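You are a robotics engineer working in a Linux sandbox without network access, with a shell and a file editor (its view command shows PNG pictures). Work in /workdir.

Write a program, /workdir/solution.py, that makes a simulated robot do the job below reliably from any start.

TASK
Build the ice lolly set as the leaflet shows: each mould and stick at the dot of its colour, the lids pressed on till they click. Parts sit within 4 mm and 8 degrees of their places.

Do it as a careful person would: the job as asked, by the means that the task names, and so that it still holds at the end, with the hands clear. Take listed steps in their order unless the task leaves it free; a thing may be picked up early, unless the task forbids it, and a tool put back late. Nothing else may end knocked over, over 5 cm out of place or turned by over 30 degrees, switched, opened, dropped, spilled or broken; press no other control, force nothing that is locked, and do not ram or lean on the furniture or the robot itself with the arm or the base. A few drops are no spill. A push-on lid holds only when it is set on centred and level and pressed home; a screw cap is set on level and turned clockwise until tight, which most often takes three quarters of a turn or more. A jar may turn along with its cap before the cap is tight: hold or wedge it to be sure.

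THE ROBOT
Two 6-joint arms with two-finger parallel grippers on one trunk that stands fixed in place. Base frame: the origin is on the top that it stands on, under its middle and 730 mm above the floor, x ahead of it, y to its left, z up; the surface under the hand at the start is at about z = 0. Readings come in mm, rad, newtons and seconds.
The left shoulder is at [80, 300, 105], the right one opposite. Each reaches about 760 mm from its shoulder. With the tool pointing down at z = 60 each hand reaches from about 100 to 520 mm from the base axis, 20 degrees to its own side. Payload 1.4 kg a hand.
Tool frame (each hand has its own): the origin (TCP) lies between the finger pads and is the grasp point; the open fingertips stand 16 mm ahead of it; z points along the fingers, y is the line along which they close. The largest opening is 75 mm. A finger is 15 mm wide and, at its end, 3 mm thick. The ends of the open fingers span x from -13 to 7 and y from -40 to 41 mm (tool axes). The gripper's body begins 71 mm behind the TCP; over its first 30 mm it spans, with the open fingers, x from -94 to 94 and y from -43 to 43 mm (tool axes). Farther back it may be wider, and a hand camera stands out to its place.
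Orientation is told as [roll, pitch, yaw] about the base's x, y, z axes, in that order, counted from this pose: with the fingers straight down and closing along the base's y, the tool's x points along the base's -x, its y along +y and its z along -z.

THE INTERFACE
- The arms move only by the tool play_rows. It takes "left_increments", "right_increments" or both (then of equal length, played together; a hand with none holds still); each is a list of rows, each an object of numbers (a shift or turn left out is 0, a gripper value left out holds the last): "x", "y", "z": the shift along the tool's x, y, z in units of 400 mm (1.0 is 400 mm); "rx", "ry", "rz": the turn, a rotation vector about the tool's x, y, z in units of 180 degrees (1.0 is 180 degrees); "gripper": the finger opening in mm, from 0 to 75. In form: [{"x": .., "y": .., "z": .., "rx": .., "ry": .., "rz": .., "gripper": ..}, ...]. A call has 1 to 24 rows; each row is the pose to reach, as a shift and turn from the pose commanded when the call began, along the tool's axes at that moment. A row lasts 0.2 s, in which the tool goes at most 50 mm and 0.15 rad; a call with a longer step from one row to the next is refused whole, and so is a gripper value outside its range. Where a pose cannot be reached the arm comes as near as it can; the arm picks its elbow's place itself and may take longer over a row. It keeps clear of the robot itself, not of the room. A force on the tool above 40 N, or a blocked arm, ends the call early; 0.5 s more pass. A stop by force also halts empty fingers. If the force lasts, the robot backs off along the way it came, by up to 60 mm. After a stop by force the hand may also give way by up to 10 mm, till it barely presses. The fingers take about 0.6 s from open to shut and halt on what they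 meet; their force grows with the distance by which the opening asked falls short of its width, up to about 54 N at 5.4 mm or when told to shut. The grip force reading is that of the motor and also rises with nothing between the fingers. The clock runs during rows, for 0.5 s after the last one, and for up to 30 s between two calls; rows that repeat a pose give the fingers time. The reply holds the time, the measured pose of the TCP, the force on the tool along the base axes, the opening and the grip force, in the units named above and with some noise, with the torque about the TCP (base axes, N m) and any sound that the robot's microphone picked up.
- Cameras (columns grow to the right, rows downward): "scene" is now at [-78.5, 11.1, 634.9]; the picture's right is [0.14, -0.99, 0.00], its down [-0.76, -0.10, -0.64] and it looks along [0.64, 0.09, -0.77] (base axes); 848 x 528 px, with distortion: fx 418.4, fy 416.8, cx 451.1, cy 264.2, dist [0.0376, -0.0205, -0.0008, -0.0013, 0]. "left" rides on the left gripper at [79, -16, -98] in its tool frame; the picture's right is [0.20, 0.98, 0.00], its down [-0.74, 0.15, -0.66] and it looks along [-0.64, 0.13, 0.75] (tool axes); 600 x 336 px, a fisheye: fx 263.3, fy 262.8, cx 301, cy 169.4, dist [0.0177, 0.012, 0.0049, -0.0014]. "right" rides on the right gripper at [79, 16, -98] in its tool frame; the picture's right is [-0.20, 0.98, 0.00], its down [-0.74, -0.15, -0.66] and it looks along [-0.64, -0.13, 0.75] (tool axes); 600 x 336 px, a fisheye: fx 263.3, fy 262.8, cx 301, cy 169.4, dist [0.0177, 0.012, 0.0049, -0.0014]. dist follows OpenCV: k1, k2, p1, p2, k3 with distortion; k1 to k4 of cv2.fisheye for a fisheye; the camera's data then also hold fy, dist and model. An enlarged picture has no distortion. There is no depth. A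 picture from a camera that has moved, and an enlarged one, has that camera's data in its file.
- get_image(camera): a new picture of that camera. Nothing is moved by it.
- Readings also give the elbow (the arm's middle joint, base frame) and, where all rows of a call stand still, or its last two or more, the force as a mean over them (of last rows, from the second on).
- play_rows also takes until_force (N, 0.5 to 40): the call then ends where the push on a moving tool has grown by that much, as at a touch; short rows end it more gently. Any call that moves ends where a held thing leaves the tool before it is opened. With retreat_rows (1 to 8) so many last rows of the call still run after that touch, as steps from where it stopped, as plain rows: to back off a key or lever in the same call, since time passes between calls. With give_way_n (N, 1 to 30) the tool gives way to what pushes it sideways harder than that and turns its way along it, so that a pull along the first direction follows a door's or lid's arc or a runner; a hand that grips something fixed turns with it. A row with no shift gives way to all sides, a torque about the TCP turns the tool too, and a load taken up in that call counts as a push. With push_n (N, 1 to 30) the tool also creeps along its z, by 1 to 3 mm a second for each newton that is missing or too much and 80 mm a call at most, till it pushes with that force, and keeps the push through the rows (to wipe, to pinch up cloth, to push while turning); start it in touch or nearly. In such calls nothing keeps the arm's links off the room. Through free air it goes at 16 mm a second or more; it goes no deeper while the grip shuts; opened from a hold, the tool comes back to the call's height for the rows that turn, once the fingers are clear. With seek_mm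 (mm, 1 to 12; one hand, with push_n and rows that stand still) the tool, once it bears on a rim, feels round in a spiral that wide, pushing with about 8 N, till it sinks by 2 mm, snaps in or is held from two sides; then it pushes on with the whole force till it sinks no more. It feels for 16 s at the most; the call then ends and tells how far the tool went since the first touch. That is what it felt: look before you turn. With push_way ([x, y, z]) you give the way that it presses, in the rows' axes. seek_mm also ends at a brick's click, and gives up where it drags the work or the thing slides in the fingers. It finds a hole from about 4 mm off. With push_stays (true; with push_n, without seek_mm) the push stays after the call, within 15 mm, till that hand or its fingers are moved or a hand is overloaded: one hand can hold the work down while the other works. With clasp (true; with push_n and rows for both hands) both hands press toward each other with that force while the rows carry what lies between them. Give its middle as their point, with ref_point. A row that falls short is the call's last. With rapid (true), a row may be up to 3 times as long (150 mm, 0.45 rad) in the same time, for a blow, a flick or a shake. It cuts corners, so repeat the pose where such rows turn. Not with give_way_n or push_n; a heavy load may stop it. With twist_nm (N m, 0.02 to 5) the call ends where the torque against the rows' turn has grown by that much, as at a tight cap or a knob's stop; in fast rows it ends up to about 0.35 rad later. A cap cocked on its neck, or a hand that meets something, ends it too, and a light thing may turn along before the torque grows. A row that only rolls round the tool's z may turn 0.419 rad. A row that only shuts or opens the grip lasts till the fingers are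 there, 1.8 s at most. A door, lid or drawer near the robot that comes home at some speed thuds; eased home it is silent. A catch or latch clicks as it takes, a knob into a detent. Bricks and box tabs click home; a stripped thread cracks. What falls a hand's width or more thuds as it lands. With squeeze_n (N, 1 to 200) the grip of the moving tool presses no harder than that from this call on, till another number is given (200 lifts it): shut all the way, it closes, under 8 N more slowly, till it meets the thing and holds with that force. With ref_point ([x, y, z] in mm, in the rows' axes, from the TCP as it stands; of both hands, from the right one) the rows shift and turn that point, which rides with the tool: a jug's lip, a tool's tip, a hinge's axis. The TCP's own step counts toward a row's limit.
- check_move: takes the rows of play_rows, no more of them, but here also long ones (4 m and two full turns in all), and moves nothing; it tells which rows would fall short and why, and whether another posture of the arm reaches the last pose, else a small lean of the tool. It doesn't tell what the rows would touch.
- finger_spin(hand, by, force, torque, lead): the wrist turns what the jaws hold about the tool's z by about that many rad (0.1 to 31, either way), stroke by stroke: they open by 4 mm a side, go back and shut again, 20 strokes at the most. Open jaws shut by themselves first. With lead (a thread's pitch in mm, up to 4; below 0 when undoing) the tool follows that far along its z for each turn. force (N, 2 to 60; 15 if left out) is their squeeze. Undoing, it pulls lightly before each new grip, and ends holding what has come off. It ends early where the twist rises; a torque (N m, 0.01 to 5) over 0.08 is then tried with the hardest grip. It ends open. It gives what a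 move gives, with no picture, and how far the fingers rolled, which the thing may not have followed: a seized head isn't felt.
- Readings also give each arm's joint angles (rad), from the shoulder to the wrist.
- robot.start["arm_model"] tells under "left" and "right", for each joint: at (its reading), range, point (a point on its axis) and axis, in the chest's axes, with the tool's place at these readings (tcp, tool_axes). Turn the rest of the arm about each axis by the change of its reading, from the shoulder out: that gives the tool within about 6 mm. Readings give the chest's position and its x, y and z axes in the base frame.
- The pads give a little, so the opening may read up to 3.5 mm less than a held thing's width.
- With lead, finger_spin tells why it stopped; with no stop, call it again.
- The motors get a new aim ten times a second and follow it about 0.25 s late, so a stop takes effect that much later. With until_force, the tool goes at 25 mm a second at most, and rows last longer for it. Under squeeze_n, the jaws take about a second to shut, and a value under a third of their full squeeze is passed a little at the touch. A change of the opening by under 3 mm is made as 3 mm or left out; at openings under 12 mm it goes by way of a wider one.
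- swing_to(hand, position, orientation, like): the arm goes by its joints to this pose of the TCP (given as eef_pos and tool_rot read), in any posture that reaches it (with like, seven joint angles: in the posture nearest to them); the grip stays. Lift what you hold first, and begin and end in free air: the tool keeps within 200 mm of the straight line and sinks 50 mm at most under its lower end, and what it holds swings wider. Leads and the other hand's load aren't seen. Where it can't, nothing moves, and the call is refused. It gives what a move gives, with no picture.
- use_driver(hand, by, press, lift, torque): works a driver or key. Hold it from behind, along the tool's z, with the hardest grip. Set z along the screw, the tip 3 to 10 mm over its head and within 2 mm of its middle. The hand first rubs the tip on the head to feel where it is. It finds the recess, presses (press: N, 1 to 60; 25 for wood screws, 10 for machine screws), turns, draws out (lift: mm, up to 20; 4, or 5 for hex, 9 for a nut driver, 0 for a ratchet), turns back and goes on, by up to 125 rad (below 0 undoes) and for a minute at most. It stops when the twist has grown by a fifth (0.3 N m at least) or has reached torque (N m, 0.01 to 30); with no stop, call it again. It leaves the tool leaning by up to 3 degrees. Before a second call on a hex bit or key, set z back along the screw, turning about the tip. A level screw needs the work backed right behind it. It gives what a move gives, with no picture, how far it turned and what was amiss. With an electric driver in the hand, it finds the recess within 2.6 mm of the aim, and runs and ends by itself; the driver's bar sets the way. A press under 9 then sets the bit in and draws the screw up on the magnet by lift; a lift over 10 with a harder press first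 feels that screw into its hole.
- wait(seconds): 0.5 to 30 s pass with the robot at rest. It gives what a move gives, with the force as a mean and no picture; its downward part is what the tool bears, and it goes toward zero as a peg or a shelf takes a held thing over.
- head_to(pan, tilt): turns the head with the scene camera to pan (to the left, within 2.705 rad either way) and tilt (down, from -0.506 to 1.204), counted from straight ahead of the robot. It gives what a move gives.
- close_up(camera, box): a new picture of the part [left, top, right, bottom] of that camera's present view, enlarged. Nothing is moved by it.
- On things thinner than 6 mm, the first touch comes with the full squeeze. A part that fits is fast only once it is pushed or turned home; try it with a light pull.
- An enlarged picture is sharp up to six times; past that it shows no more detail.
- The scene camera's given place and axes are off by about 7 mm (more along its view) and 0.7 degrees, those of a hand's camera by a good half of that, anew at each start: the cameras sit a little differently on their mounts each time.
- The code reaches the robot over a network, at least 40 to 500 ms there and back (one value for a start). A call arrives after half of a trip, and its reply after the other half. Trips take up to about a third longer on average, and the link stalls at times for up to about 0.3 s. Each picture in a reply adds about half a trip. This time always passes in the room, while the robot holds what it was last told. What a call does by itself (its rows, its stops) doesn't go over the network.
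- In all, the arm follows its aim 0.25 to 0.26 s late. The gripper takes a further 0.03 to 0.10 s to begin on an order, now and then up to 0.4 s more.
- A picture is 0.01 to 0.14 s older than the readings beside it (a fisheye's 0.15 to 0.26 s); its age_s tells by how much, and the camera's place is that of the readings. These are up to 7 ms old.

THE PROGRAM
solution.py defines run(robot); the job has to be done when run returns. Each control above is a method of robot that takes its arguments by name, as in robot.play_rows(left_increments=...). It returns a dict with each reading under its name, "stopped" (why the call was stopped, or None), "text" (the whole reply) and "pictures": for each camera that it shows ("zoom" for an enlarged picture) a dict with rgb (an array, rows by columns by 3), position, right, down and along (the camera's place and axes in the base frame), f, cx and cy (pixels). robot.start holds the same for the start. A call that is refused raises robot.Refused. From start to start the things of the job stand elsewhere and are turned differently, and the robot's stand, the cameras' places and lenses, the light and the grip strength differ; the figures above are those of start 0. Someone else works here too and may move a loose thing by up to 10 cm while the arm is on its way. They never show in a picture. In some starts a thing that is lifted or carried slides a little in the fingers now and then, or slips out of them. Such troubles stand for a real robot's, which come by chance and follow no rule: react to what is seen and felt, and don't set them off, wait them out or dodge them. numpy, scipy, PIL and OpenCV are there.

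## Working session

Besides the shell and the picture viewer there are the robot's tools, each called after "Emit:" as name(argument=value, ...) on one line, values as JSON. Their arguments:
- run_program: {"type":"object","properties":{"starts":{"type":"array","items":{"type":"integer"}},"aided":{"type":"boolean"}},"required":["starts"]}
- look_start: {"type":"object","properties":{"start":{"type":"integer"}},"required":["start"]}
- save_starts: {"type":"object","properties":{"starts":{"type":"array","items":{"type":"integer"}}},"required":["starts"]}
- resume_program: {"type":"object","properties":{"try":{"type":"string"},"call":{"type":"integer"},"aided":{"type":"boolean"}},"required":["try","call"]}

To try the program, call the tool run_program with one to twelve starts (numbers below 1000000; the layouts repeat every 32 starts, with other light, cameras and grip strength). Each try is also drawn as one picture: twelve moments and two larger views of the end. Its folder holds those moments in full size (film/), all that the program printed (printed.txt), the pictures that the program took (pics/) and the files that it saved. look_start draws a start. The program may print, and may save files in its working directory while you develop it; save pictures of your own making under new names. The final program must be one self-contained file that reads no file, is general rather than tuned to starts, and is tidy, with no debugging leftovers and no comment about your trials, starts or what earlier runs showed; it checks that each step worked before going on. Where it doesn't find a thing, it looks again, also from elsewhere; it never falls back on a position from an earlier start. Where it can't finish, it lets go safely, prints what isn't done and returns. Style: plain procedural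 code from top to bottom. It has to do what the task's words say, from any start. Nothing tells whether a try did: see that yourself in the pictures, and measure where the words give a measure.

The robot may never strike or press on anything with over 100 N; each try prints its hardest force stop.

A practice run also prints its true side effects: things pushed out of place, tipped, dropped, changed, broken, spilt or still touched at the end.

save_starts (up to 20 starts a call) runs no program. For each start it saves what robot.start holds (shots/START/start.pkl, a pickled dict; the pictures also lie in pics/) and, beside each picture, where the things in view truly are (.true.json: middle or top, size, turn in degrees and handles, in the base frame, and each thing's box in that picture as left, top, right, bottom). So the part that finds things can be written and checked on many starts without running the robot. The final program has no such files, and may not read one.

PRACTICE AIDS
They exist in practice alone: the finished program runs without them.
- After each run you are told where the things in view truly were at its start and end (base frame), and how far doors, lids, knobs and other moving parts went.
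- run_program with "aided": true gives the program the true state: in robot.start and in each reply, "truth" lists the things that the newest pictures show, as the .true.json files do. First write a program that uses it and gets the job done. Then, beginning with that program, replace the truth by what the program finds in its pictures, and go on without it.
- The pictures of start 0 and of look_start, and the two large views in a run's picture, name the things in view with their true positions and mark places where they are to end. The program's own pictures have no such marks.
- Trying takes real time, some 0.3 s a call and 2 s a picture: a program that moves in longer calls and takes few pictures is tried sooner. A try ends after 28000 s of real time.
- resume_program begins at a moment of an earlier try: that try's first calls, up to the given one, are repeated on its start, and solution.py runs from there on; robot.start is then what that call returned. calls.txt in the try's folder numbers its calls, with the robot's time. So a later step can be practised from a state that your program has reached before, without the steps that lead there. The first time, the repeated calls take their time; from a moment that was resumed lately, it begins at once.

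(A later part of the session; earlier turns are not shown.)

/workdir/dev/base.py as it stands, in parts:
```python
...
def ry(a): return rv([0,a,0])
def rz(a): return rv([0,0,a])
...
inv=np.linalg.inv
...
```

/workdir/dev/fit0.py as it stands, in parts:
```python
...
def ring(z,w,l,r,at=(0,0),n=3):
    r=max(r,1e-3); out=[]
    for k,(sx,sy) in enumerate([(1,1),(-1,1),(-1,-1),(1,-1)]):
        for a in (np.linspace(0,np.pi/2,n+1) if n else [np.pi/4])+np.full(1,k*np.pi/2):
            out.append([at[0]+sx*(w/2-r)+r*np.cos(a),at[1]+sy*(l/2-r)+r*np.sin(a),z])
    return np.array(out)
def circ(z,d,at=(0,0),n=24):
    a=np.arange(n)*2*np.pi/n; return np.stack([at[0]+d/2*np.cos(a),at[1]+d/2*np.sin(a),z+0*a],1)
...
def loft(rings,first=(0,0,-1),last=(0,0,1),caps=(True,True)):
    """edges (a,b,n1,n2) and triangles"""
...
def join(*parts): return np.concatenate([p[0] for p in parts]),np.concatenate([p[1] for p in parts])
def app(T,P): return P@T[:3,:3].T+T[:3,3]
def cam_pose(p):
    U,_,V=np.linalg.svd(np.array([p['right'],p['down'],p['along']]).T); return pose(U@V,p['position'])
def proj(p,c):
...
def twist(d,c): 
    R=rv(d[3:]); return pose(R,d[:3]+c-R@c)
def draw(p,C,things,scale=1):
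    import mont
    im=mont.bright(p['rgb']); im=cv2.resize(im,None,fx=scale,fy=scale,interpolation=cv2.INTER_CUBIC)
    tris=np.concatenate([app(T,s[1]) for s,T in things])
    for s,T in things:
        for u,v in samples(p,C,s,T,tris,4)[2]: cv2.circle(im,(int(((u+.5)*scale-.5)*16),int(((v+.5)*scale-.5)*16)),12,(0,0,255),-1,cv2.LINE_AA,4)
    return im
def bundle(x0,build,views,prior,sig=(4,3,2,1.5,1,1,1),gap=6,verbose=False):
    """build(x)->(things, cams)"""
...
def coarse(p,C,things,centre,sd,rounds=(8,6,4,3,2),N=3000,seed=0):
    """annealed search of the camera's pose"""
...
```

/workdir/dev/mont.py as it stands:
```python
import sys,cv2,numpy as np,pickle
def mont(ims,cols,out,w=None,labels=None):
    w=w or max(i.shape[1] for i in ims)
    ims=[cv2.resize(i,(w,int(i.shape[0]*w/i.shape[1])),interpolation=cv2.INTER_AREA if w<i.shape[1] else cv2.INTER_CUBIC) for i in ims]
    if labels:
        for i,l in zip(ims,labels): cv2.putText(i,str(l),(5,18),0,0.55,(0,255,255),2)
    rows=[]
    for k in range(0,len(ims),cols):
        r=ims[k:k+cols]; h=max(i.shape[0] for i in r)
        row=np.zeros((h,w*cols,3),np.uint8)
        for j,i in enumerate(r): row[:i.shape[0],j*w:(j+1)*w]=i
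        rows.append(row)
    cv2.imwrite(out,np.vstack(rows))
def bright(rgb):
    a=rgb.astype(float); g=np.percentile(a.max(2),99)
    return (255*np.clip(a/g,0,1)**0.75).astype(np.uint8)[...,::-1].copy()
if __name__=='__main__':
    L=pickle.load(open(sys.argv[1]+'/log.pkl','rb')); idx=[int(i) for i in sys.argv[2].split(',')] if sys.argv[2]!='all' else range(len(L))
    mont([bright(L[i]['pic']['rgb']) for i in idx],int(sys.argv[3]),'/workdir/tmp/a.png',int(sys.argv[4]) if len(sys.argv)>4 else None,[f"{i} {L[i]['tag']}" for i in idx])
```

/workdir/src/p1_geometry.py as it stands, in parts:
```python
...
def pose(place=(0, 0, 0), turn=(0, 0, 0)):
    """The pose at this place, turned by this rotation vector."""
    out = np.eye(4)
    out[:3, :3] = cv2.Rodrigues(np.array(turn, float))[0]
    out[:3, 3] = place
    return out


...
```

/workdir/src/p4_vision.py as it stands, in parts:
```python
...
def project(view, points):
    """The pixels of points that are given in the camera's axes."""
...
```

```bash
cd /workdir; export OMP_NUM_THREADS=1 OPENBLAS_NUM_THREADS=1
cat > dev/meas.py <<'E'
from fit0 import *
import mont,sys
L8=pickle.load(open('/workdir/runs/009_start8/log.pkl','rb')); L3=pickle.load(open('/workdir/runs/008_start3/log.pkl','rb'))
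def sq(z,w,l,at=(0,0)): return ring(z,w,l,0,at,0)
def pnp(p,pts,px,C0,scale=600/440,org=(0,0)):
    from scipy.optimize import least_squares
    px=(np.array(px,float)-org)*scale; pts=np.array(pts,float); c=pts.mean(0)
    r=least_squares(lambda x:np.r_[(proj(p,app(inv(twist(x,c)@C0),pts))-px).ravel(),x/np.array([30,30,30,.1,.1,.1])],np.zeros(6))
    return twist(r.x,c)@C0
def measure(make,D,free,views,cams,T=np.eye(4),sig=(5,4,3,2,1.5,1,1,1),extra=None,name='a',psd=2.0,cols=4,w=600):
    c=T[:3,3]; n=len(free)
    def build(x):
        d=dict(D); d.update(zip(free,x[:n])); th=make(d)
        return [(s,T@M) for s,M in th],[twist(x[n+6*i:n+6*i+6],c)@C for i,C in enumerate(cams)]
    x0=np.r_[[D[k] for k in free],np.zeros(6*len(views))]; pr=np.r_[[psd]*n,np.tile([5,5,5,.05,.05,.05],len(views))]
    p1=pr.copy(); p1[:n]=0.05
    x,info=bundle(x0,build,views,p1,sig=sig[:3],gap=5)
    x,info=bundle(x,build,views,pr,sig=sig[1:],gap=5)
    print(name,{k:(round(v,2),round(s,2)) for k,v,s in zip(free,x,info['sd'])},info['inl'],info['rms'])
    th,cs=build(x); ims=[draw(p,C,th) for p,C in zip(views,cs)]
    return ims,cs
E
cat > dev/m1.py <<'E'
from meas import *
ims=[]
# frame + holder
def frame(d):
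    c=d['c']
    return [(join(loft([sq(10,8,56),sq(d['sh'],8,56)]),loft([sq(d['sh'],8,d['tw']),sq(d['cz'],8,d['tw']),sq(68,8-2*c,d['tw']-2*c)],first=(0,0,1),caps=(0,1))),np.eye(4)),
      (loft([ring(0,d['hw'],d['hl'],d['hr']),ring(d['hh'],d['hw'],d['hl'],d['hr']),ring(d['hh'],d['iw'],d['il'],1.5),ring(d['hh']-1.5,d['iw']-3,d['il']-3,.3)],first=(0,0,1),caps=(0,0)),pose(p=(d['ox'],d['oy'],0)))]
T=pose(rz(np.radians(-5)),(424,-296,9))
V=[L8[i]['pic'] for i in (9,11,13,15)]
D=dict(sh=50,tw=24,cz=65,c=1.8,hw=14,hl=62,hr=3,hh=10,iw=11.5,il=59.5,ox=0,oy=0)
cams=[]
for p in V:
    th=[(s,T@M) for s,M in frame(D)]
    best=None
    for seed in range(4):
        C=coarse(p,cam_pose(p),th,T[:3,3]+[0,0,40],np.array([7,7,7,.04,.04,.04]),rounds=(20,14,10,6,4,3),seed=seed,N=2000)
        x,info=bundle(np.zeros(6),lambda x:(th,[twist(x,T[:3,3])@C]),[p],np.array([7,7,7,.04,.04,.04]),sig=(5,3,2,1.5))
        if best is None or info['inl']>best[0]: best=(info['inl'],twist(x,T[:3,3])@C)
    cams.append(best[1]); print(best[0])
i,_=measure(frame,D,list(D),V,cams,T,name='frame'); ims+=i
mont.mont(ims,4,'/workdir/tmp/a.png',480)
E
cd dev; time python3 m1.py
```

```text
0.59375
0.3090909090909091
0.6424242424242425
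0.5434782608695652
frame {'sh': (np.float64(52.04), np.float64(0.1)), 'tw': (np.float64(23.58), np.float64(0.14)), 'cz': (np.float64(65.26), np.float64(1.84)), 'c': (np.float64(-0.15), np.float64(0.14)), 'hw': (np.float64(14.87), np.float64(0.73)), 'hl': (np.float64(62.77), np.float64(0.19)), 'hr': (np.float64(3.11), np.float64(0.31)), 'hh': (np.float64(9.87), np.float64(0.06)), 'iw': (np.float64(11.13), np.float64(0.74)), 'il': (np.float64(59.64), np.float64(0.2)), 'ox': (np.float64(1.68), np.float64(0.37)), 'oy': (np.float64(-0.64), np.float64(0.12))} 0.6630532971996387 0.17023057066152691
real	0m10.294s
user	0m9.954s
sys	0m0.340s
```

View /workdir/tmp/a.png

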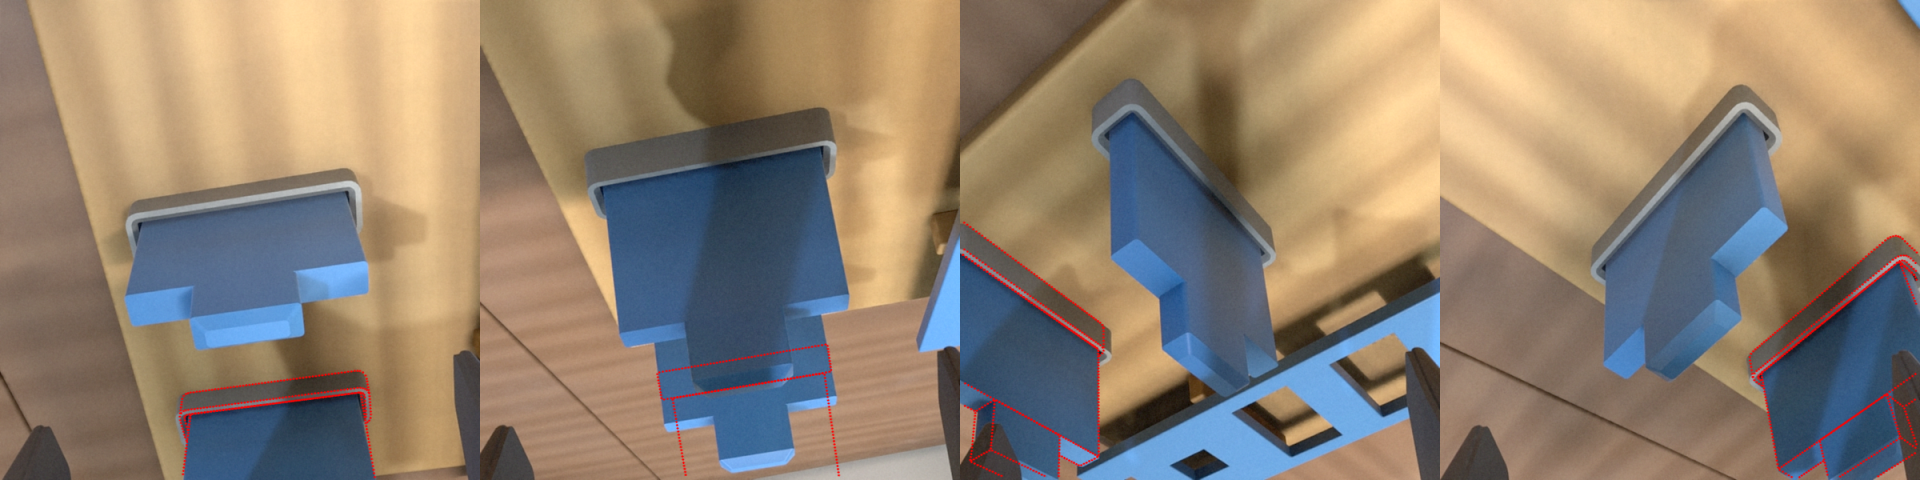

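```bash
cd /workdir; export OMP_NUM_THREADS=1 OPENBLAS_NUM_THREADS=1
cat >> dev/meas.py <<'E'
def init(p,th,c,n=4,sd=7):
    best=None; sd=np.array([sd]*3+[.04]*3)
    for seed in range(n):
        C=coarse(p,cam_pose(p),th,c,sd,rounds=(20,14,10,6,4,3),seed=seed,N=2000)
        x,info=bundle(np.zeros(6),lambda x:(th,[twist(x,c)@C]),[p],sd,sig=(5,3,2,1.5))
        if best is None or info['inl']>best[0]: best=(info['inl'],twist(x,c)@C)
    return best[1]
def auto(make,D,idx,T,name,L=L8,free=None,**k):
    V=[L[i]['pic'] for i in idx]; th=[(s,T@M) for s,M in make(D)]
    cams=[init(p,th,app(T,np.array([0,0,25.]))) for p in V]
    return measure(make,D,free or list(D),V,cams,T,name=name,**k)[0]
I4=np.eye(4)
E
sed -i "s/(round(v,2),round(s,2))/f'{v:.2f}~{s:.2f}'/" dev/meas.py
cat > dev/m1.py <<'E'
from meas import *
ims=[]
def frame(d):
    c=d['c']
    return [(join(loft([sq(0,8,56),sq(d['sh'],8,56)]),loft([sq(d['sh'],8,d['tw']),sq(d['cz'],8,d['tw']),sq(68,8-2*c,d['tw']-2*c)],first=(0,0,1),caps=(0,1))),np.eye(4)),
      (loft([ring(0,d['hw'],d['hl'],d['hr']),ring(d['hh'],d['hw'],d['hl'],d['hr']),ring(d['hh'],d['iw'],d['il'],1.5),ring(d['hh']-1.5,d['iw']-3,d['il']-3,.3)],first=(0,0,1),caps=(0,0)),pose(p=(d['ox'],d['oy'],0)))]
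ims+=auto(frame,dict(sh=52,tw=24,cz=65,c=1.8,hw=14,hl=62,hr=3,hh=10,iw=11.5,il=59.5,ox=0,oy=0),(9,11,13,15),pose(rz(np.radians(-5)),(359,-290,9)),'frame')
def lid(d):
    return [(loft([ring(d['z'],28,48,d['r']),ring(15,28,48,d['r']),ring(15,d['w1'],d['l1'],.3),ring(d['z2'],d['w2'],d['l2'],.2),ring(0,d['w2'],d['l2'],.2)],caps=(1,0)),I4)]
ims+=auto(lid,dict(z=7,r=6,w1=8.5,l1=16.5,z2=13,w2=4.5,l2=12.5),(17,19),pose(rz(np.radians(-4)),(253,274,9)),'lid')
mont.mont(ims,3,'/workdir/tmp/a.png',600)
E
cd dev; time python3 m1.py
```

```text
frame {'sh': '52.42~0.04', 'tw': '23.75~0.06', 'cz': '65.07~1.99', 'c': '-0.01~0.02', 'hw': '14.42~0.08', 'hl': '64.72~0.07', 'hr': '3.51~0.10', 'hh': '10.62~0.03', 'iw': '11.23~0.08', 'il': '61.44~0.07', 'ox': '-0.82~0.07', 'oy': '0.02~0.04'} 0.7853982300884956 0.2006437987144687
lid {'z': '5.96~0.06', 'r': '4.85~0.06', 'w1': '7.94~0.05', 'l1': '15.91~0.06', 'z2': '12.98~0.05', 'w2': '4.67~0.04', 'l2': '12.66~0.07'} 0.8818407960199005 0.1432177442251846
real	0m15.197s
user	0m14.632s
sys	0m0.560s
```

View /workdir/tmp/a.png

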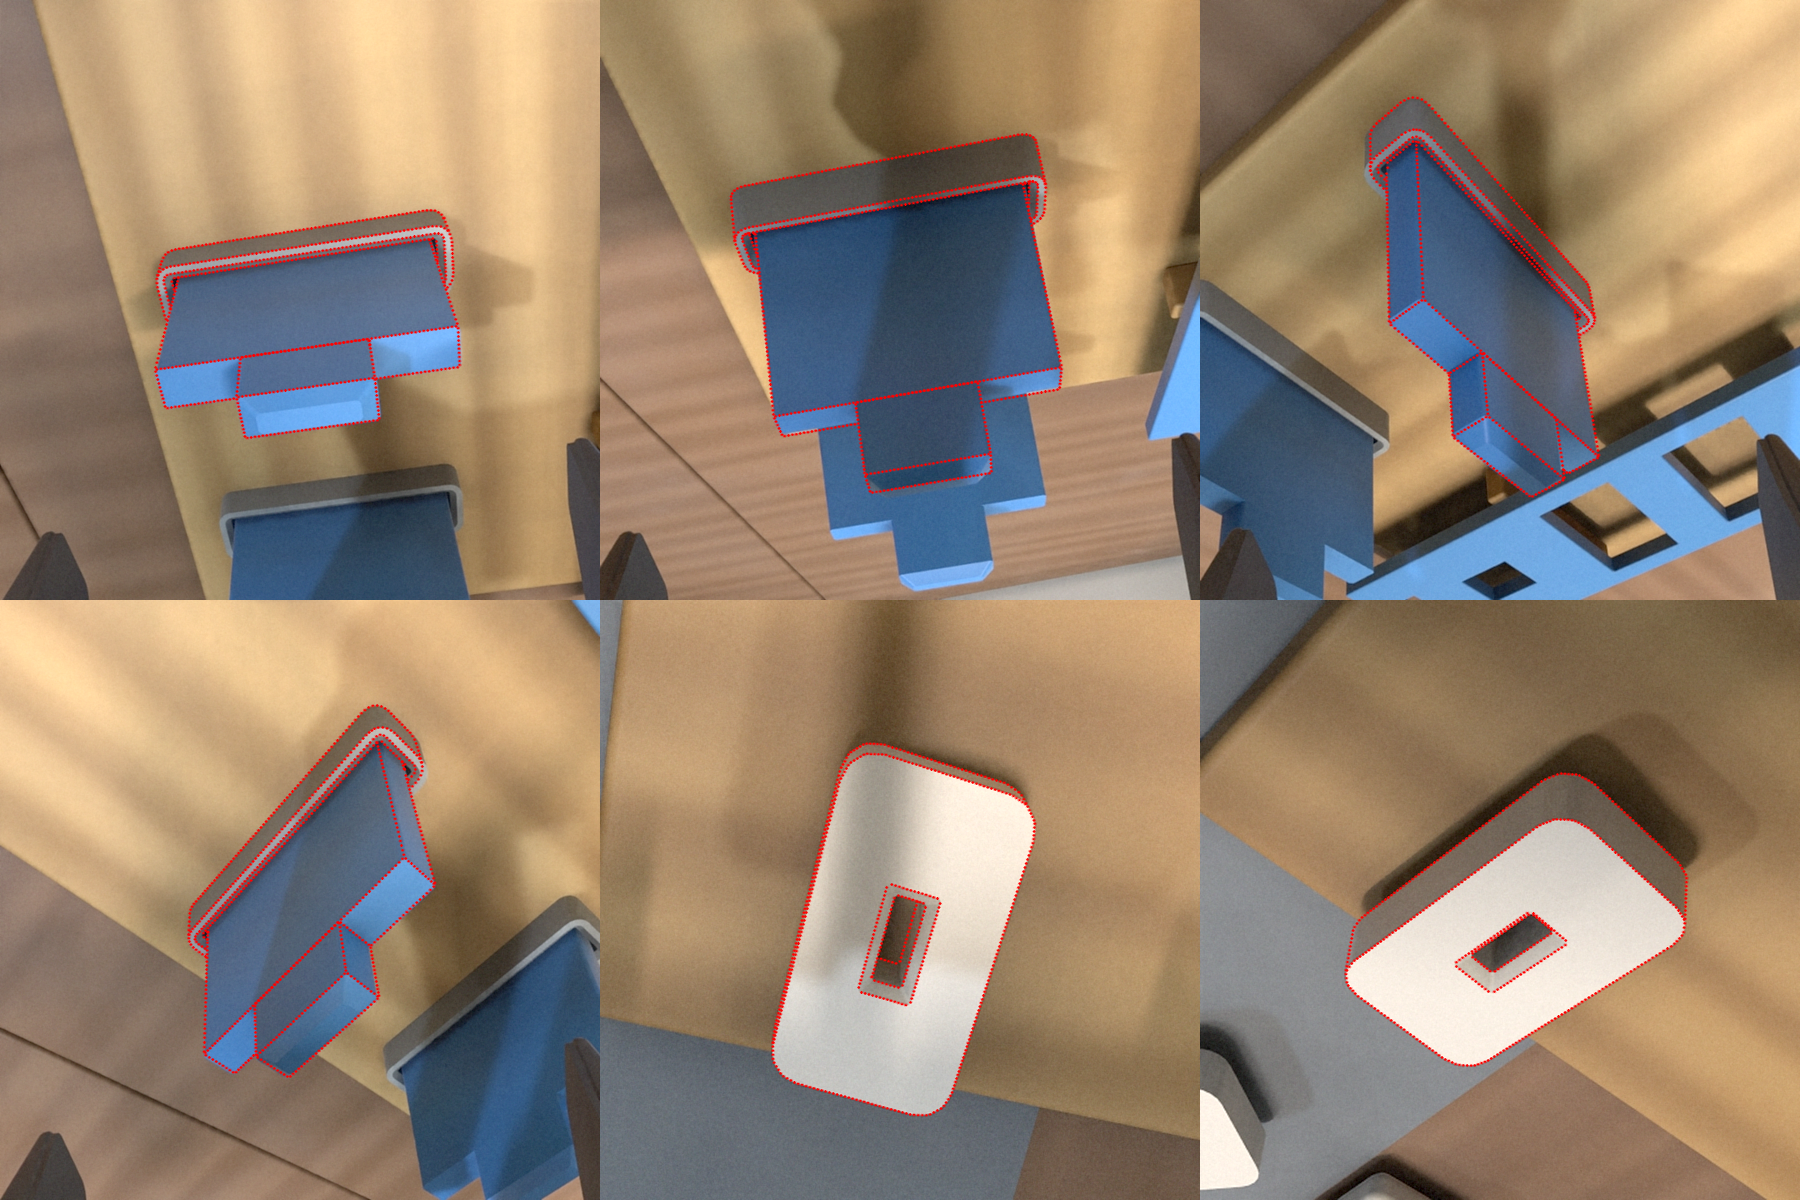

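```bash
cd /workdir; export OMP_NUM_THREADS=1 OPENBLAS_NUM_THREADS=1
cat > dev/m2.py <<'E'
from meas import *
ims=[]
def frame(d):
    c=d['c']
    return [(join(loft([sq(0,8,56),sq(d['sh'],8,56)]),loft([sq(d['sh'],8,d['tw']),sq(d['cz'],8,d['tw']),sq(68,8-2*c,d['tw']-2*c)],first=(0,0,1),caps=(0,1))),np.eye(4)),
      (loft([ring(0,d['hw'],d['hl'],d['hr']),ring(d['hh'],d['hw'],d['hl'],d['hr']),ring(d['hh'],d['iw'],d['il'],1.5),ring(d['hh']-1.5,d['iw']-3,d['il']-3,.3)],first=(0,0,1),caps=(0,0)),pose(p=(d['ox'],d['oy'],0)))]
V=[L8[i]['pic'] for i in (9,11,13,15)]; T=pose(rz(np.radians(-5)),(359,-290,9))
D=dict(sh=50,tw=24,cz=65.6,c=0.01,hw=14.4,hl=64.7,hr=3.5,hh=8.2,iw=11.2,il=61.4,ox=-.8,oy=0)
th=[(s,T@M) for s,M in frame(dict(D,cz=65.6))]
def f0(d): 
    o=frame(d); return [(join(loft([sq(0,8,56),sq(50,8,56)]),loft([sq(50,8,24),sq(65.6,8,24)],first=(0,0,1),caps=(0,1))),I4),o[1]]
cams=[init(p,[(s,T@M) for s,M in f0(D)],T[:3,3]) for p in V]
D['c']=2
ims+=measure(frame,D,list(D),V,cams,T,sig=(1.5,1.5,1.5,1,1,1),name='frame',psd=0.7)[0][:2]
def filler(d):
    return [(loft([circ(0,d['d0'],n=48),circ(d['z1'],d['d1'],n=48),circ(d['z2'],d['d1'],n=48),circ(d['z2'],d['d2'],n=48),circ(d['z3'],38,n=48),circ(64,38,n=48),circ(64,d['di'],n=48),circ(d['z3'],d['di'],n=48),circ(40,10,n=48)]),I4)]
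R=rz(np.radians(-161))@ry(np.radians(77))
for R in [rz(np.radians(a))@ry(np.radians(77)) for a in (-161,19,-71,109)]:
    T=pose(R,np.array([276,-359,13])-32*R[:,2]); print(project(L8[1]['pic'],app(T,np.array([[0,0,0],[0,0,64.]]))))
    if project(L8[1]['pic'],T[:3,3])[0]>380: Tf=T
ims+=auto(filler,dict(d0=12,z1=12,d1=16,z2=32,d2=24,z3=52,di=34),(1,3,5,7),Tf,'filler')
mont.mont(ims,3,'/workdir/tmp/a.png',600)
E
cat > dev/m3.py <<'E'
from meas import *
ims=[]
def mould(d):
    return [(loft([ring(0,d['w0'],d['l0'],d['r0']),ring(d['z1'],22,40,d['r']),ring(75,22,40,d['r']),ring(75,d['wi'],d['li'],d['ri']),ring(30,d['wi'],d['li'],d['ri'])]),I4)]
ims+=auto(mould,dict(w0=18,l0=33,r0=4,z1=35,r=4,wi=18,li=36,ri=2),(29,31,33),pose(rz(np.radians(138)),(499,405,0)),'mould')
def stick(d):
    return [(loft([ring(0,d['bw'],d['bl'],.3,n=1),ring(d['z1'],d['bw'],d['bl'],.3,n=1),ring(d['z1'],d['w1'],d['l1'],d['r']),ring(d['z2'],10,24,d['r']),ring(d['z3'],10,24,d['r']),ring(98,d['w4'],d['l4'],d['r'])]),I4),
     (loft([ring(0,d['hw'],d['hl'],d['hr']),ring(d['hh'],d['hw'],d['hl'],d['hr']),ring(d['hh'],d['hw']-3,d['hl']-3,1.5),ring(d['hh']-2,d['hw']-6,d['hl']-6,.3)],first=(0,0,1),caps=(0,0)),pose(p=(d['ox'],d['oy'],0)))]
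ims+=auto(stick,dict(bw=4,bl=12,z1=60,w1=8,l1=20,z2=64,z3=90,w4=8,l4=18,r=3,hw=11,hl=19,hr=3,hh=28,ox=0,oy=0),(25,27),pose(p=(235,363,9)),'stick')
mont.mont(ims,3,'/workdir/tmp/b.png',600)
E
cd dev; python3 m2.py & python3 m3.py; wait
```

```text
mould {'w0': '16.46~0.13', 'l0': '32.86~0.19', 'r0': '3.90~0.27', 'z1': '43.19~0.54', 'r': '4.74~0.08', 'wi': '17.43~0.04', 'li': '35.45~0.08', 'ri': '2.82~0.13'} 0.9136408243375859 0.18089881988798429
frame {'sh': '49.84~0.04', 'tw': '23.86~0.06', 'cz': '64.86~0.08', 'c': '1.86~0.03', 'hw': '14.29~0.08', 'hl': '64.10~0.08', 'hr': '3.55~0.10', 'hh': '9.87~0.03', 'iw': '11.06~0.09', 'il': '60.91~0.07', 'ox': '-0.81~0.08', 'oy': '-0.07~0.04'} 0.7699694456569184 0.19370757997867746
[[385.5  469.94]
 [197.6  165.84]]
[[210.52 164.81]
 [386.92 492.88]]
[[455.26 234.1 ]
 [151.05 431.36]]
[[165.78 412.23]
 [462.55 240.75]]
filler {'d0': '12.39~0.08', 'z1': '12.03~0.25', 'd1': '16.10~0.03', 'z2': '32.23~0.06', 'd2': '22.60~0.08', 'z3': '52.01~0.08', 'di': '33.86~0.15'} 0.8133561643835616 0.187775268717559Traceback (most recent call last):
  File "/workdir/dev/m3.py", line 9, in <module>
    ims+=auto(stick,dict(bw=4,bl=12,z1=60,w1=8,l1=20,z2=64,z3=90,w4=8,l4=18,r=3,hw=11,hl=19,hr=3,hh=28,ox=0,oy=0),(25,27),pose(p=(235,363,9)),'stick')
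         ~~~~^^^^^^^^^^^^^^^^^^^^^^^^^^^^^^^^^^^^^^^^^^^^^^^^^^^^^^^^^^^^^^^^^^^^^^^^^^^^^^^^^^^^^^^^^^^^^^^^^^^^^^^^^^^^^^^^^^^^^^^^^^^^^^^^^^^^^^^^^
  File "/workdir/dev/meas.py", line 30, in auto
    V=[L[i]['pic'] for i in idx]; th=[(s,T@M) for s,M in make(D)]
                                                         ~~~~^^^
  File "/workdir/dev/m3.py", line 7, in stick
    return [(loft([ring(0,d['bw'],d['bl'],.3,n=1),ring(d['z1'],d['bw'],d['bl'],.3,n=1),ring(d['z1'],d['w1'],d['l1'],d['r']),ring(d['z2'],10,24,d['r']),ring(d['z3'],10,24,d['r']),ring(98,d['w4'],d['l4'],d['r'])]),I4),
             ~~~~^^^^^^^^^^^^^^^^^^^^^^^^^^^^^^^^^^^^^^^^^^^^^^^^^^^^^^^^^^^^^^^^^^^^^^^^^^^^^^^^^^^^^^^^^^^^^^^^^^^^^^^^^^^^^^^^^^^^^^^^^^^^^^^^^^^^^^^^^^^^^^^^^^^^^^^^^^^^^^^^^^^^^^^^^^^^^^^^^^^^^^^^^^^^^^^^^^
  File "/workdir/dev/fit0.py", line 13, in loft
    P=np.array(rings); Q=np.roll(P,-1,1); m=P.shape[1]
ValueError: setting an array element with a sequence. The requested array has an inhomogeneous shape after 1 dimensions. The detected shape was (6,) + inhomogeneous part.
```

View /workdir/tmp/a.png

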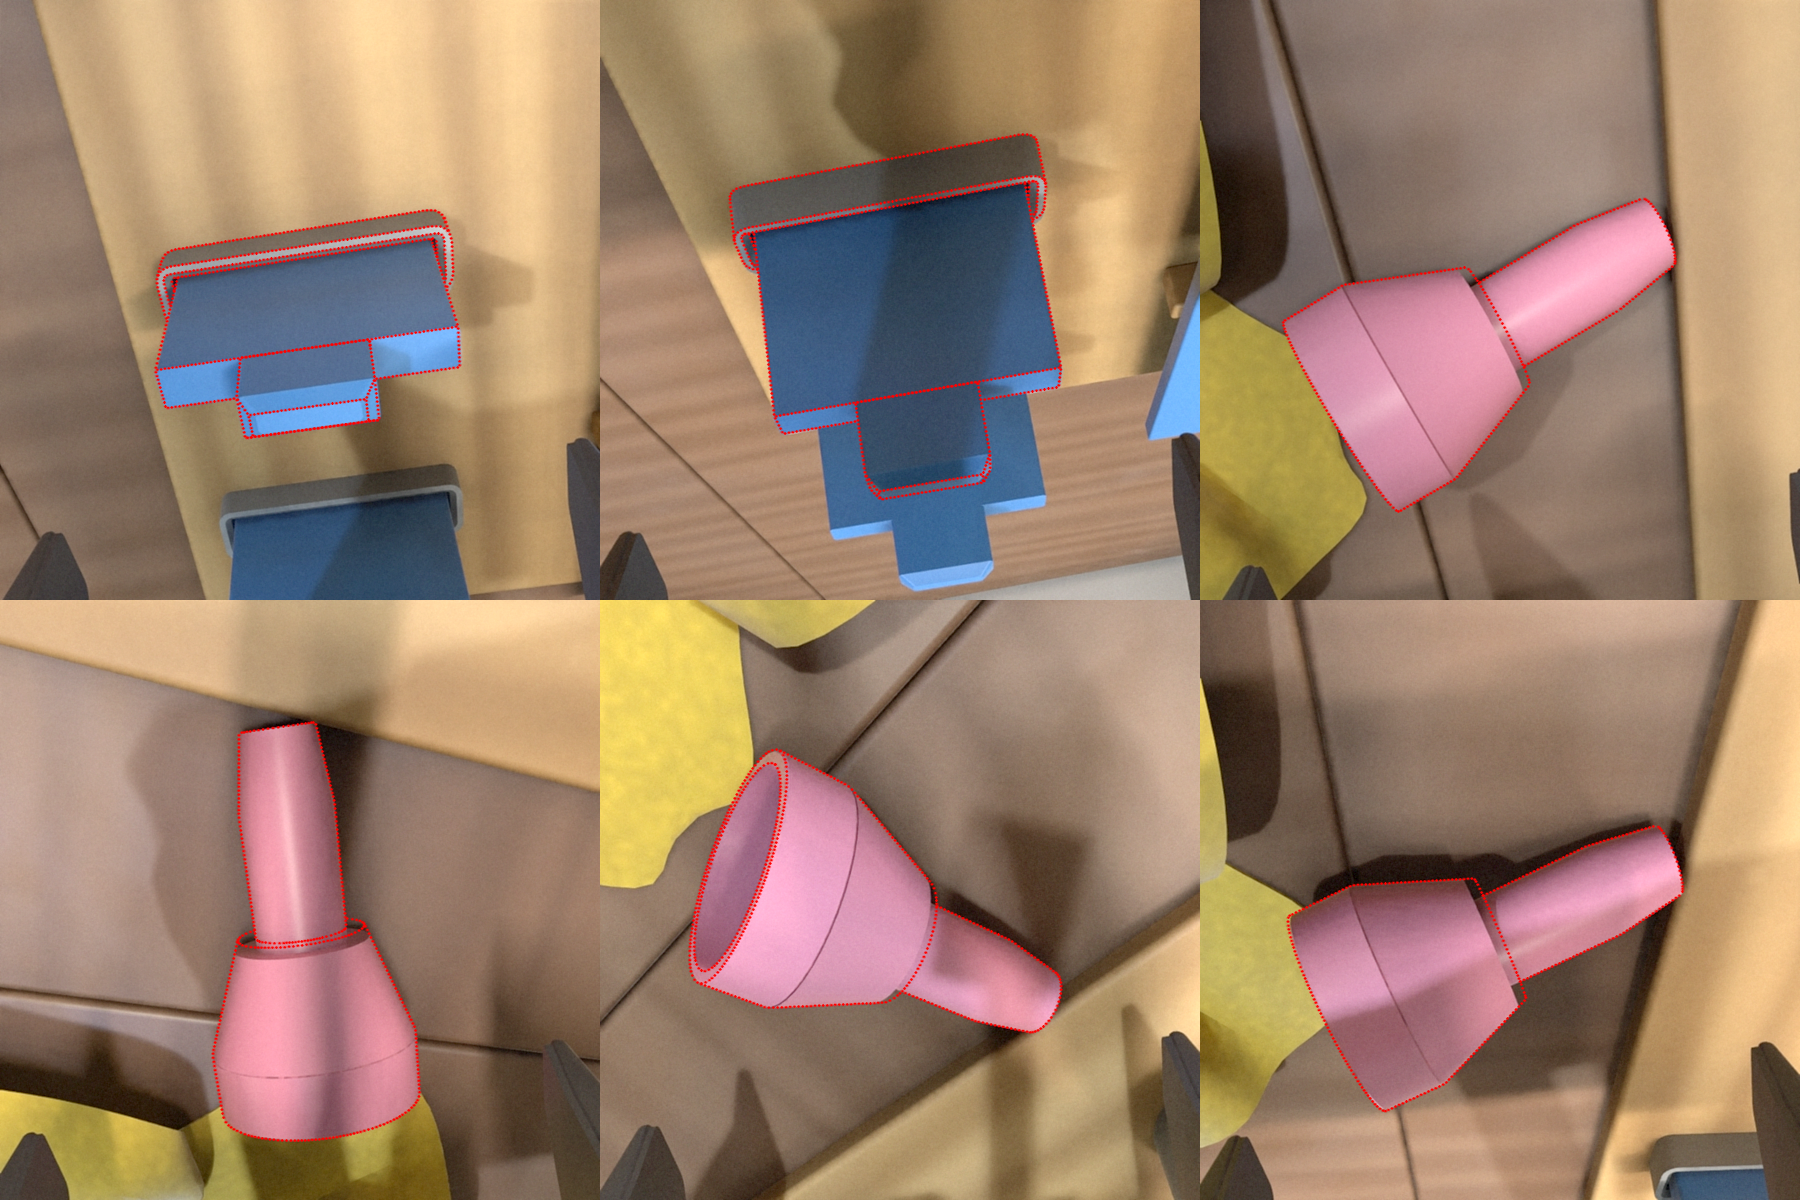

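View /workdir/tmp/b.png

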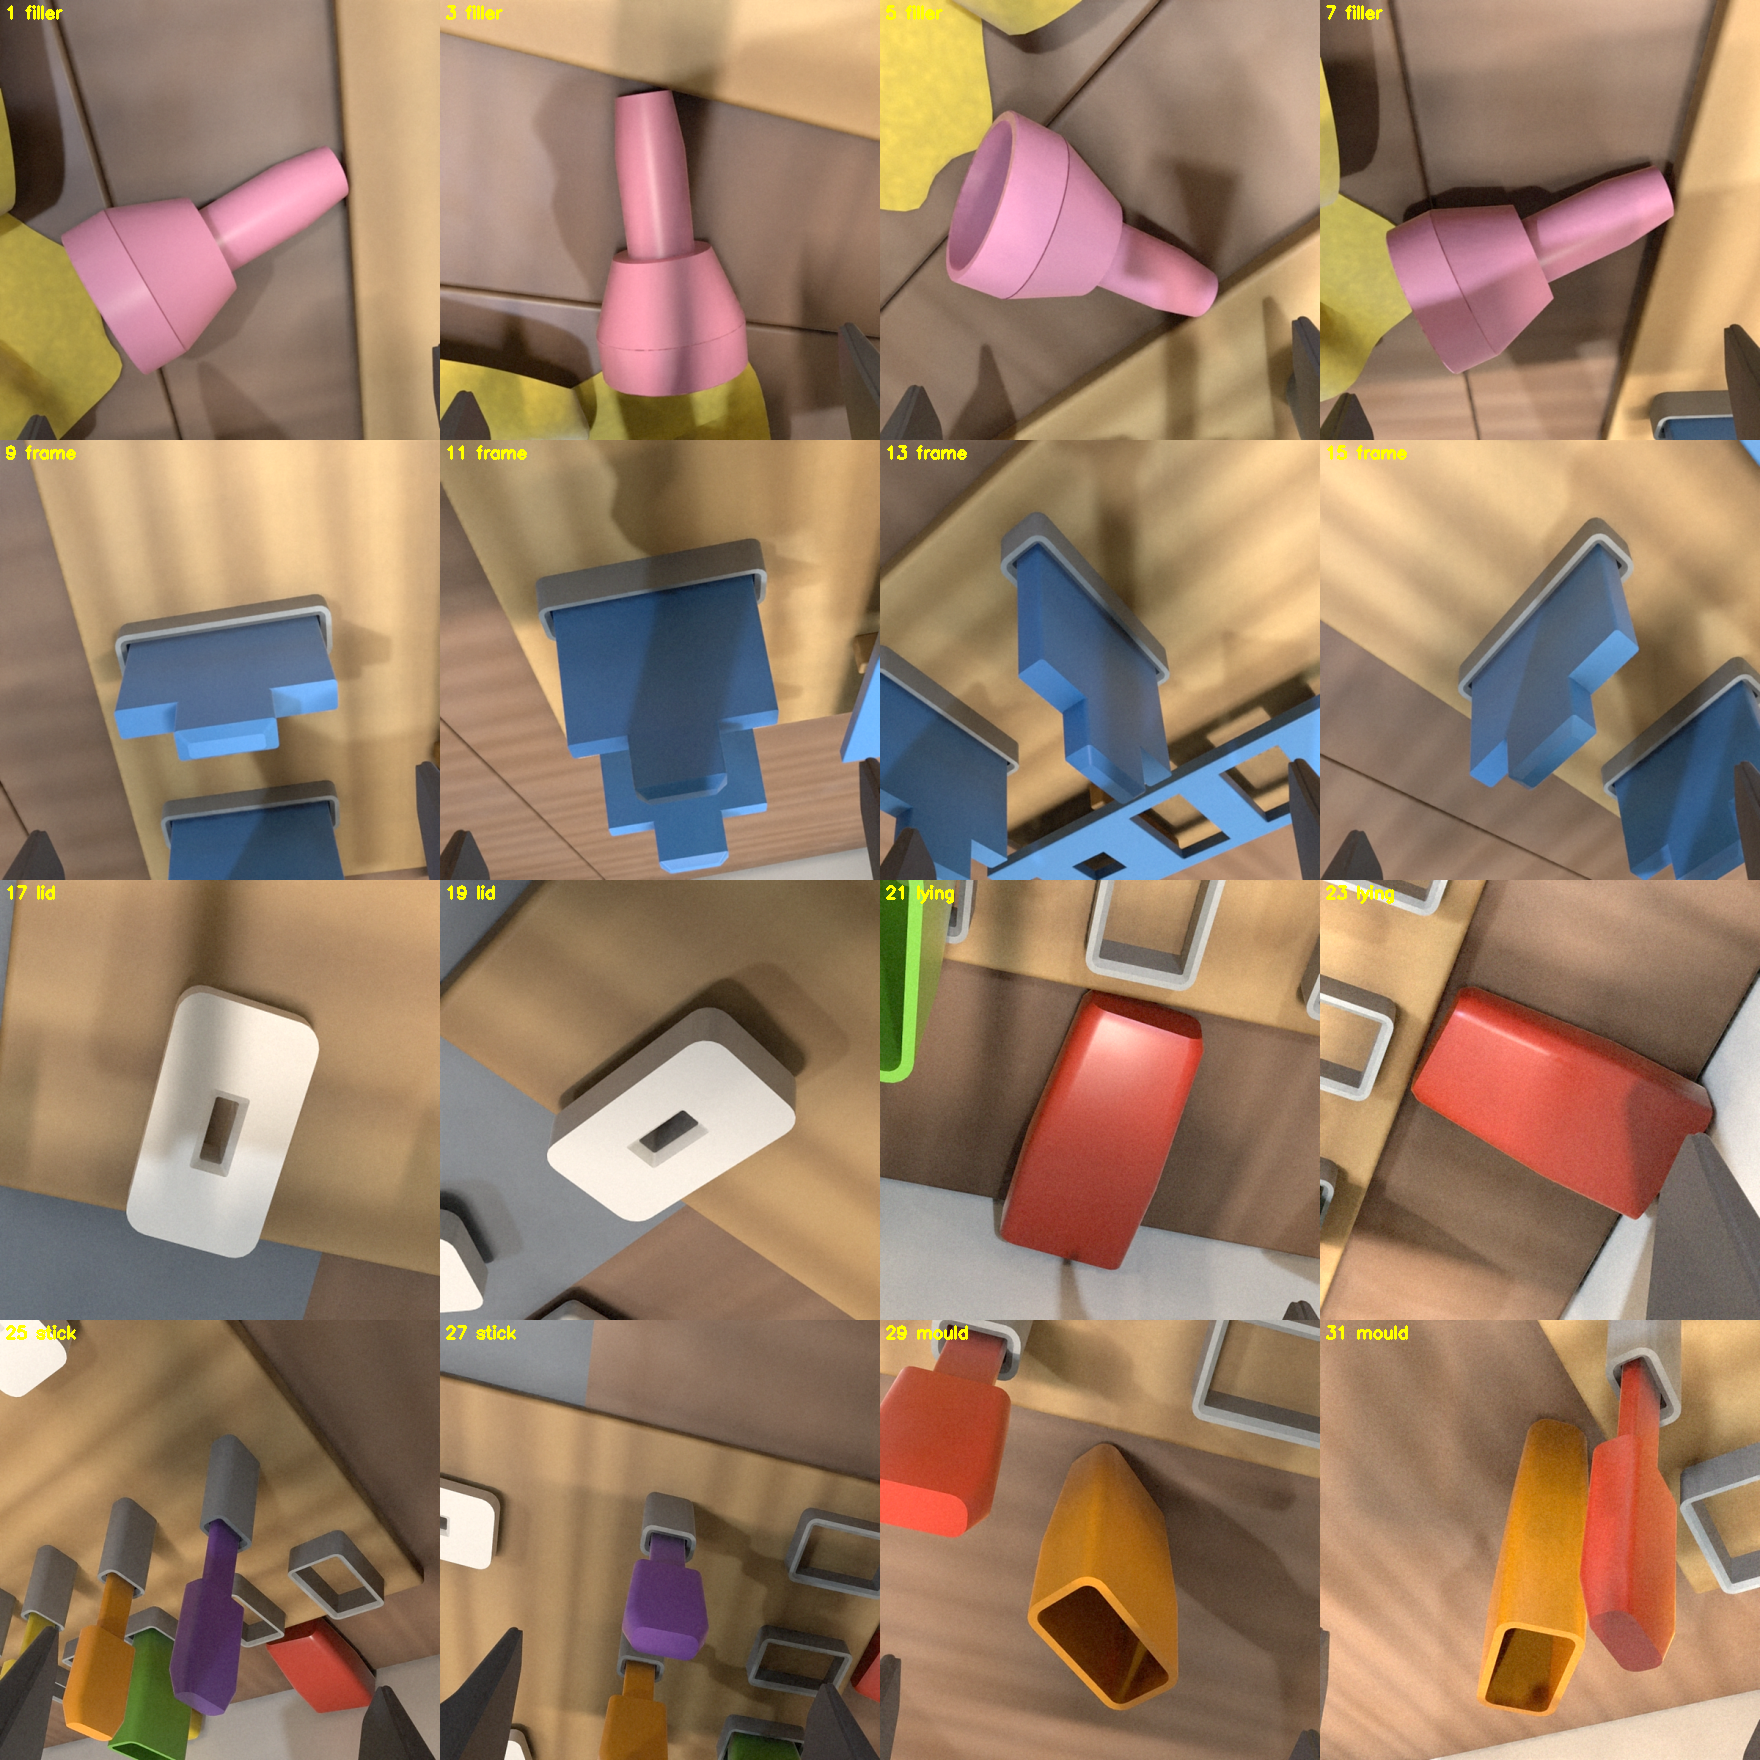

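```bash
cd /workdir; export OMP_NUM_THREADS=1 OPENBLAS_NUM_THREADS=1
cat > dev/m3.py <<'E'
from meas import *
ims=[]
def mould(d):
    return [(loft([ring(0,d['w0'],d['l0'],d['r0']),ring(d['z1'],22,40,d['r']),ring(75,22,40,d['r']),ring(75,d['wi'],d['li'],d['ri']),ring(30,d['wi'],d['li'],d['ri'])]),I4)]
best=[]
for a in (84,264):
  for Rr in (ry(np.radians(87)),):
    R=rz(np.radians(a))@Rr; T=pose(R,np.array([286,509,11])-37.5*R[:,2])
    if R[1,2]>0: ims+=auto(mould,dict(w0=16.5,l0=33,r0=4,z1=40,r=4.7,wi=17.5,li=35.5,ri=2.8),(21,23),T,'lying',free=['w0','l0','r0','z1','r'],psd=4)
def stick(d):
    return [(loft([ring(0,d['bw'],d['bl'],d['br']),ring(d['z1'],d['bw'],d['bl'],d['br']),ring(d['z1'],d['w1'],d['l1'],d['r']),ring(d['z2'],10,24,d['r']),ring(d['z3'],10,24,d['r']),ring(98,d['w4'],d['l4'],d['r'])]),I4),
     (loft([ring(0,d['hw'],d['hl'],d['hr']),ring(d['hh'],d['hw'],d['hl'],d['hr']),ring(d['hh'],d['hw']-3,d['hl']-3,1.5),ring(d['hh']-2,d['hw']-6,d['hl']-6,.3)],first=(0,0,1),caps=(0,0)),pose(p=(d['ox'],d['oy'],0)))]
ims+=auto(stick,dict(bw=4,bl=12,br=1,z1=60,w1=8,l1=20,z2=64,z3=90,w4=8,l4=18,r=3,hw=11,hl=19,hr=3,hh=28,ox=0,oy=0),(25,27),pose(p=(235,363,9)),'stick')
ims+=auto(stick,dict(bw=4,bl=12,br=1,z1=60,w1=8,l1=20,z2=64,z3=90,w4=8,l4=18,r=3,hw=11,hl=19,hr=3,hh=28,ox=0,oy=0),(31,33),pose(p=(451,364,9)),'stick')
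mont.mont(ims,3,'/workdir/tmp/b.png',600)
E
cat > dev/m4.py <<'E'
from meas import *
def deck(d):
    parts=[loft([sq(0,286,56),sq(6,286,56)],caps=(0,0))]
    def hole(x,w,l): return loft([sq(6,w,l,(x,0)),sq(0,w,l,(x,0))],first=(0,0,1),last=(0,0,-1),caps=(0,0))
    hs=[(-d['sx'],d['sw'],d['sl'])]+[(d['x0']+40*i,d['w'],d['l']) for i in range(5)]+[(d['fx'],d['fw'],d['fl']),(d['sx'],d['sw'],d['sl'])]
    parts+=[hole(*h) for h in hs]
    xs=[-143]+[v for x,w,l in hs for v in (x-w/2,x+w/2)]+[143]; fill=[]
    for a,b in zip(xs[::2],xs[1::2]): fill.append(loft([sq(0.05,b-a-.1,55.9,((a+b)/2,0)),sq(5.95,b-a-.1,55.9,((a+b)/2,0))]))
    for x,w,l in hs:
        for s in(-1,1): fill.append(loft([sq(z,w+.3,28-l/2-.1,(x,s*(14+l/4))) for z in(.05,5.95)]))
    e,t=join(*parts); return [((e,np.concatenate([t]+[f[1] for f in fill])),I4),
      (loft([sq(-21,d['tl'],d['tw'],(d['tx'],d['ty'])),sq(-12,d['tl'],d['tw'],(d['tx'],d['ty']))]),I4),
      (loft([circ(-12,d['hd'],(d['hx'],d['hy']),32),circ(d['hh'],d['hd'],(d['hx'],d['hy']),32),circ(d['hh'],d['hi'],(d['hx'],d['hy']),32)],first=(0,0,1),caps=(0,0)),I4)]
T=pose(rz(np.radians(-18)),(372,-256,21))
D=dict(sx=132,sw=9,sl=25,x0=-100,w=23,l=41.5,fx=102,fw=17,fl=17,tl=270,tw=170,tx=0,ty=-42,hd=28,hx=-70,hy=-96,hh=12,hi=18)
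V=[L3[i]['pic'] for i in (4,5,6)]
th=[(s,T@M) for s,M in deck(D)][:1]
cams=[init(p,th,T[:3,3],sd=4) for p in V]
ims=measure(deck,D,['sx','sw','sl','x0','w','l','fx','fw','fl'],V,cams,T,name='deck',sig=(3,2,2,1.5,1,1))
from scipy.optimize import fsolve
for vi,pts,z in [(0,[(245,415),(860,610)],-12),(1,[(324,117),(812,210)],-12),(0,[(734,316)],12),(0,[(710,360)],-12)]:
    for uv in pts: print(uv,fsolve(lambda xy:proj(V[vi],app(inv(ims[1][vi])@T,np.r_[xy,z]))-uv,[0,0]))
mont.mont(ims[0][:2],2,'/workdir/tmp/a.png',848)
E
cd dev; python3 m3.py & python3 m4.py; wait
```

```text
deck {'sx': '131.93~0.05', 'sw': '9.47~0.09', 'sl': '25.42~0.13', 'x0': '-99.99~0.06', 'w': '23.34~0.04', 'l': '41.50~0.05', 'fx': '101.92~0.09', 'fw': '17.11~0.16', 'fl': '17.29~0.12'} 0.6576261300670749 0.24136162921600737
(245, 415) [-133.63   39.92]
(860, 610) [-141.22 -145.63]
(324, 117) [132.4   39.59]
(812, 210) [ 141.06 -139.79]
(734, 316) [-65.21 -97.84]
(710, 360) [-67.05 -98.98]
lying {'w0': '14.51~0.38', 'l0': '34.26~0.32', 'r0': '6.06~0.76', 'z1': '43.66~0.55', 'r': '4.74~0.21'} 0.7878151260504201 0.2109164922075739
stick {'bw': '3.76~1.46', 'bl': '12.53~0.33', 'br': '1.07~1.31', 'z1': '58.72~0.51', 'w1': '11.23~0.46', 'l1': '21.21~0.49', 'z2': '64.15~1.22', 'z3': '89.94~0.31', 'w4': '7.97~0.09', 'l4': '18.29~0.20', 'r': '3.03~0.20', 'hw': '11.19~0.14', 'hl': '19.68~0.13', 'hr': '3.00~0.19', 'hh': '29.29~0.29', 'ox': '-0.47~0.23', 'oy': '0.01~0.14'} 0.7935871743486974 0.2576761332553695
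stick {'bw': '4.44~1.17', 'bl': '11.69~1.73', 'br': '1.19~1.57', 'z1': '59.73~1.05', 'w1': '7.55~0.85', 'l1': '20.36~1.31', 'z2': '62.81~0.48', 'z3': '89.40~0.29', 'w4': '8.17~0.08', 'l4': '17.80~0.17', 'r': '3.16~0.17', 'hw': '11.67~0.08', 'hl': '18.19~0.16', 'hr': '2.85~0.17', 'hh': '28.11~0.34', 'ox': '0.07~0.17', 'oy': '0.47~0.28'} 0.5649819494584838 0.2989930861216317
```

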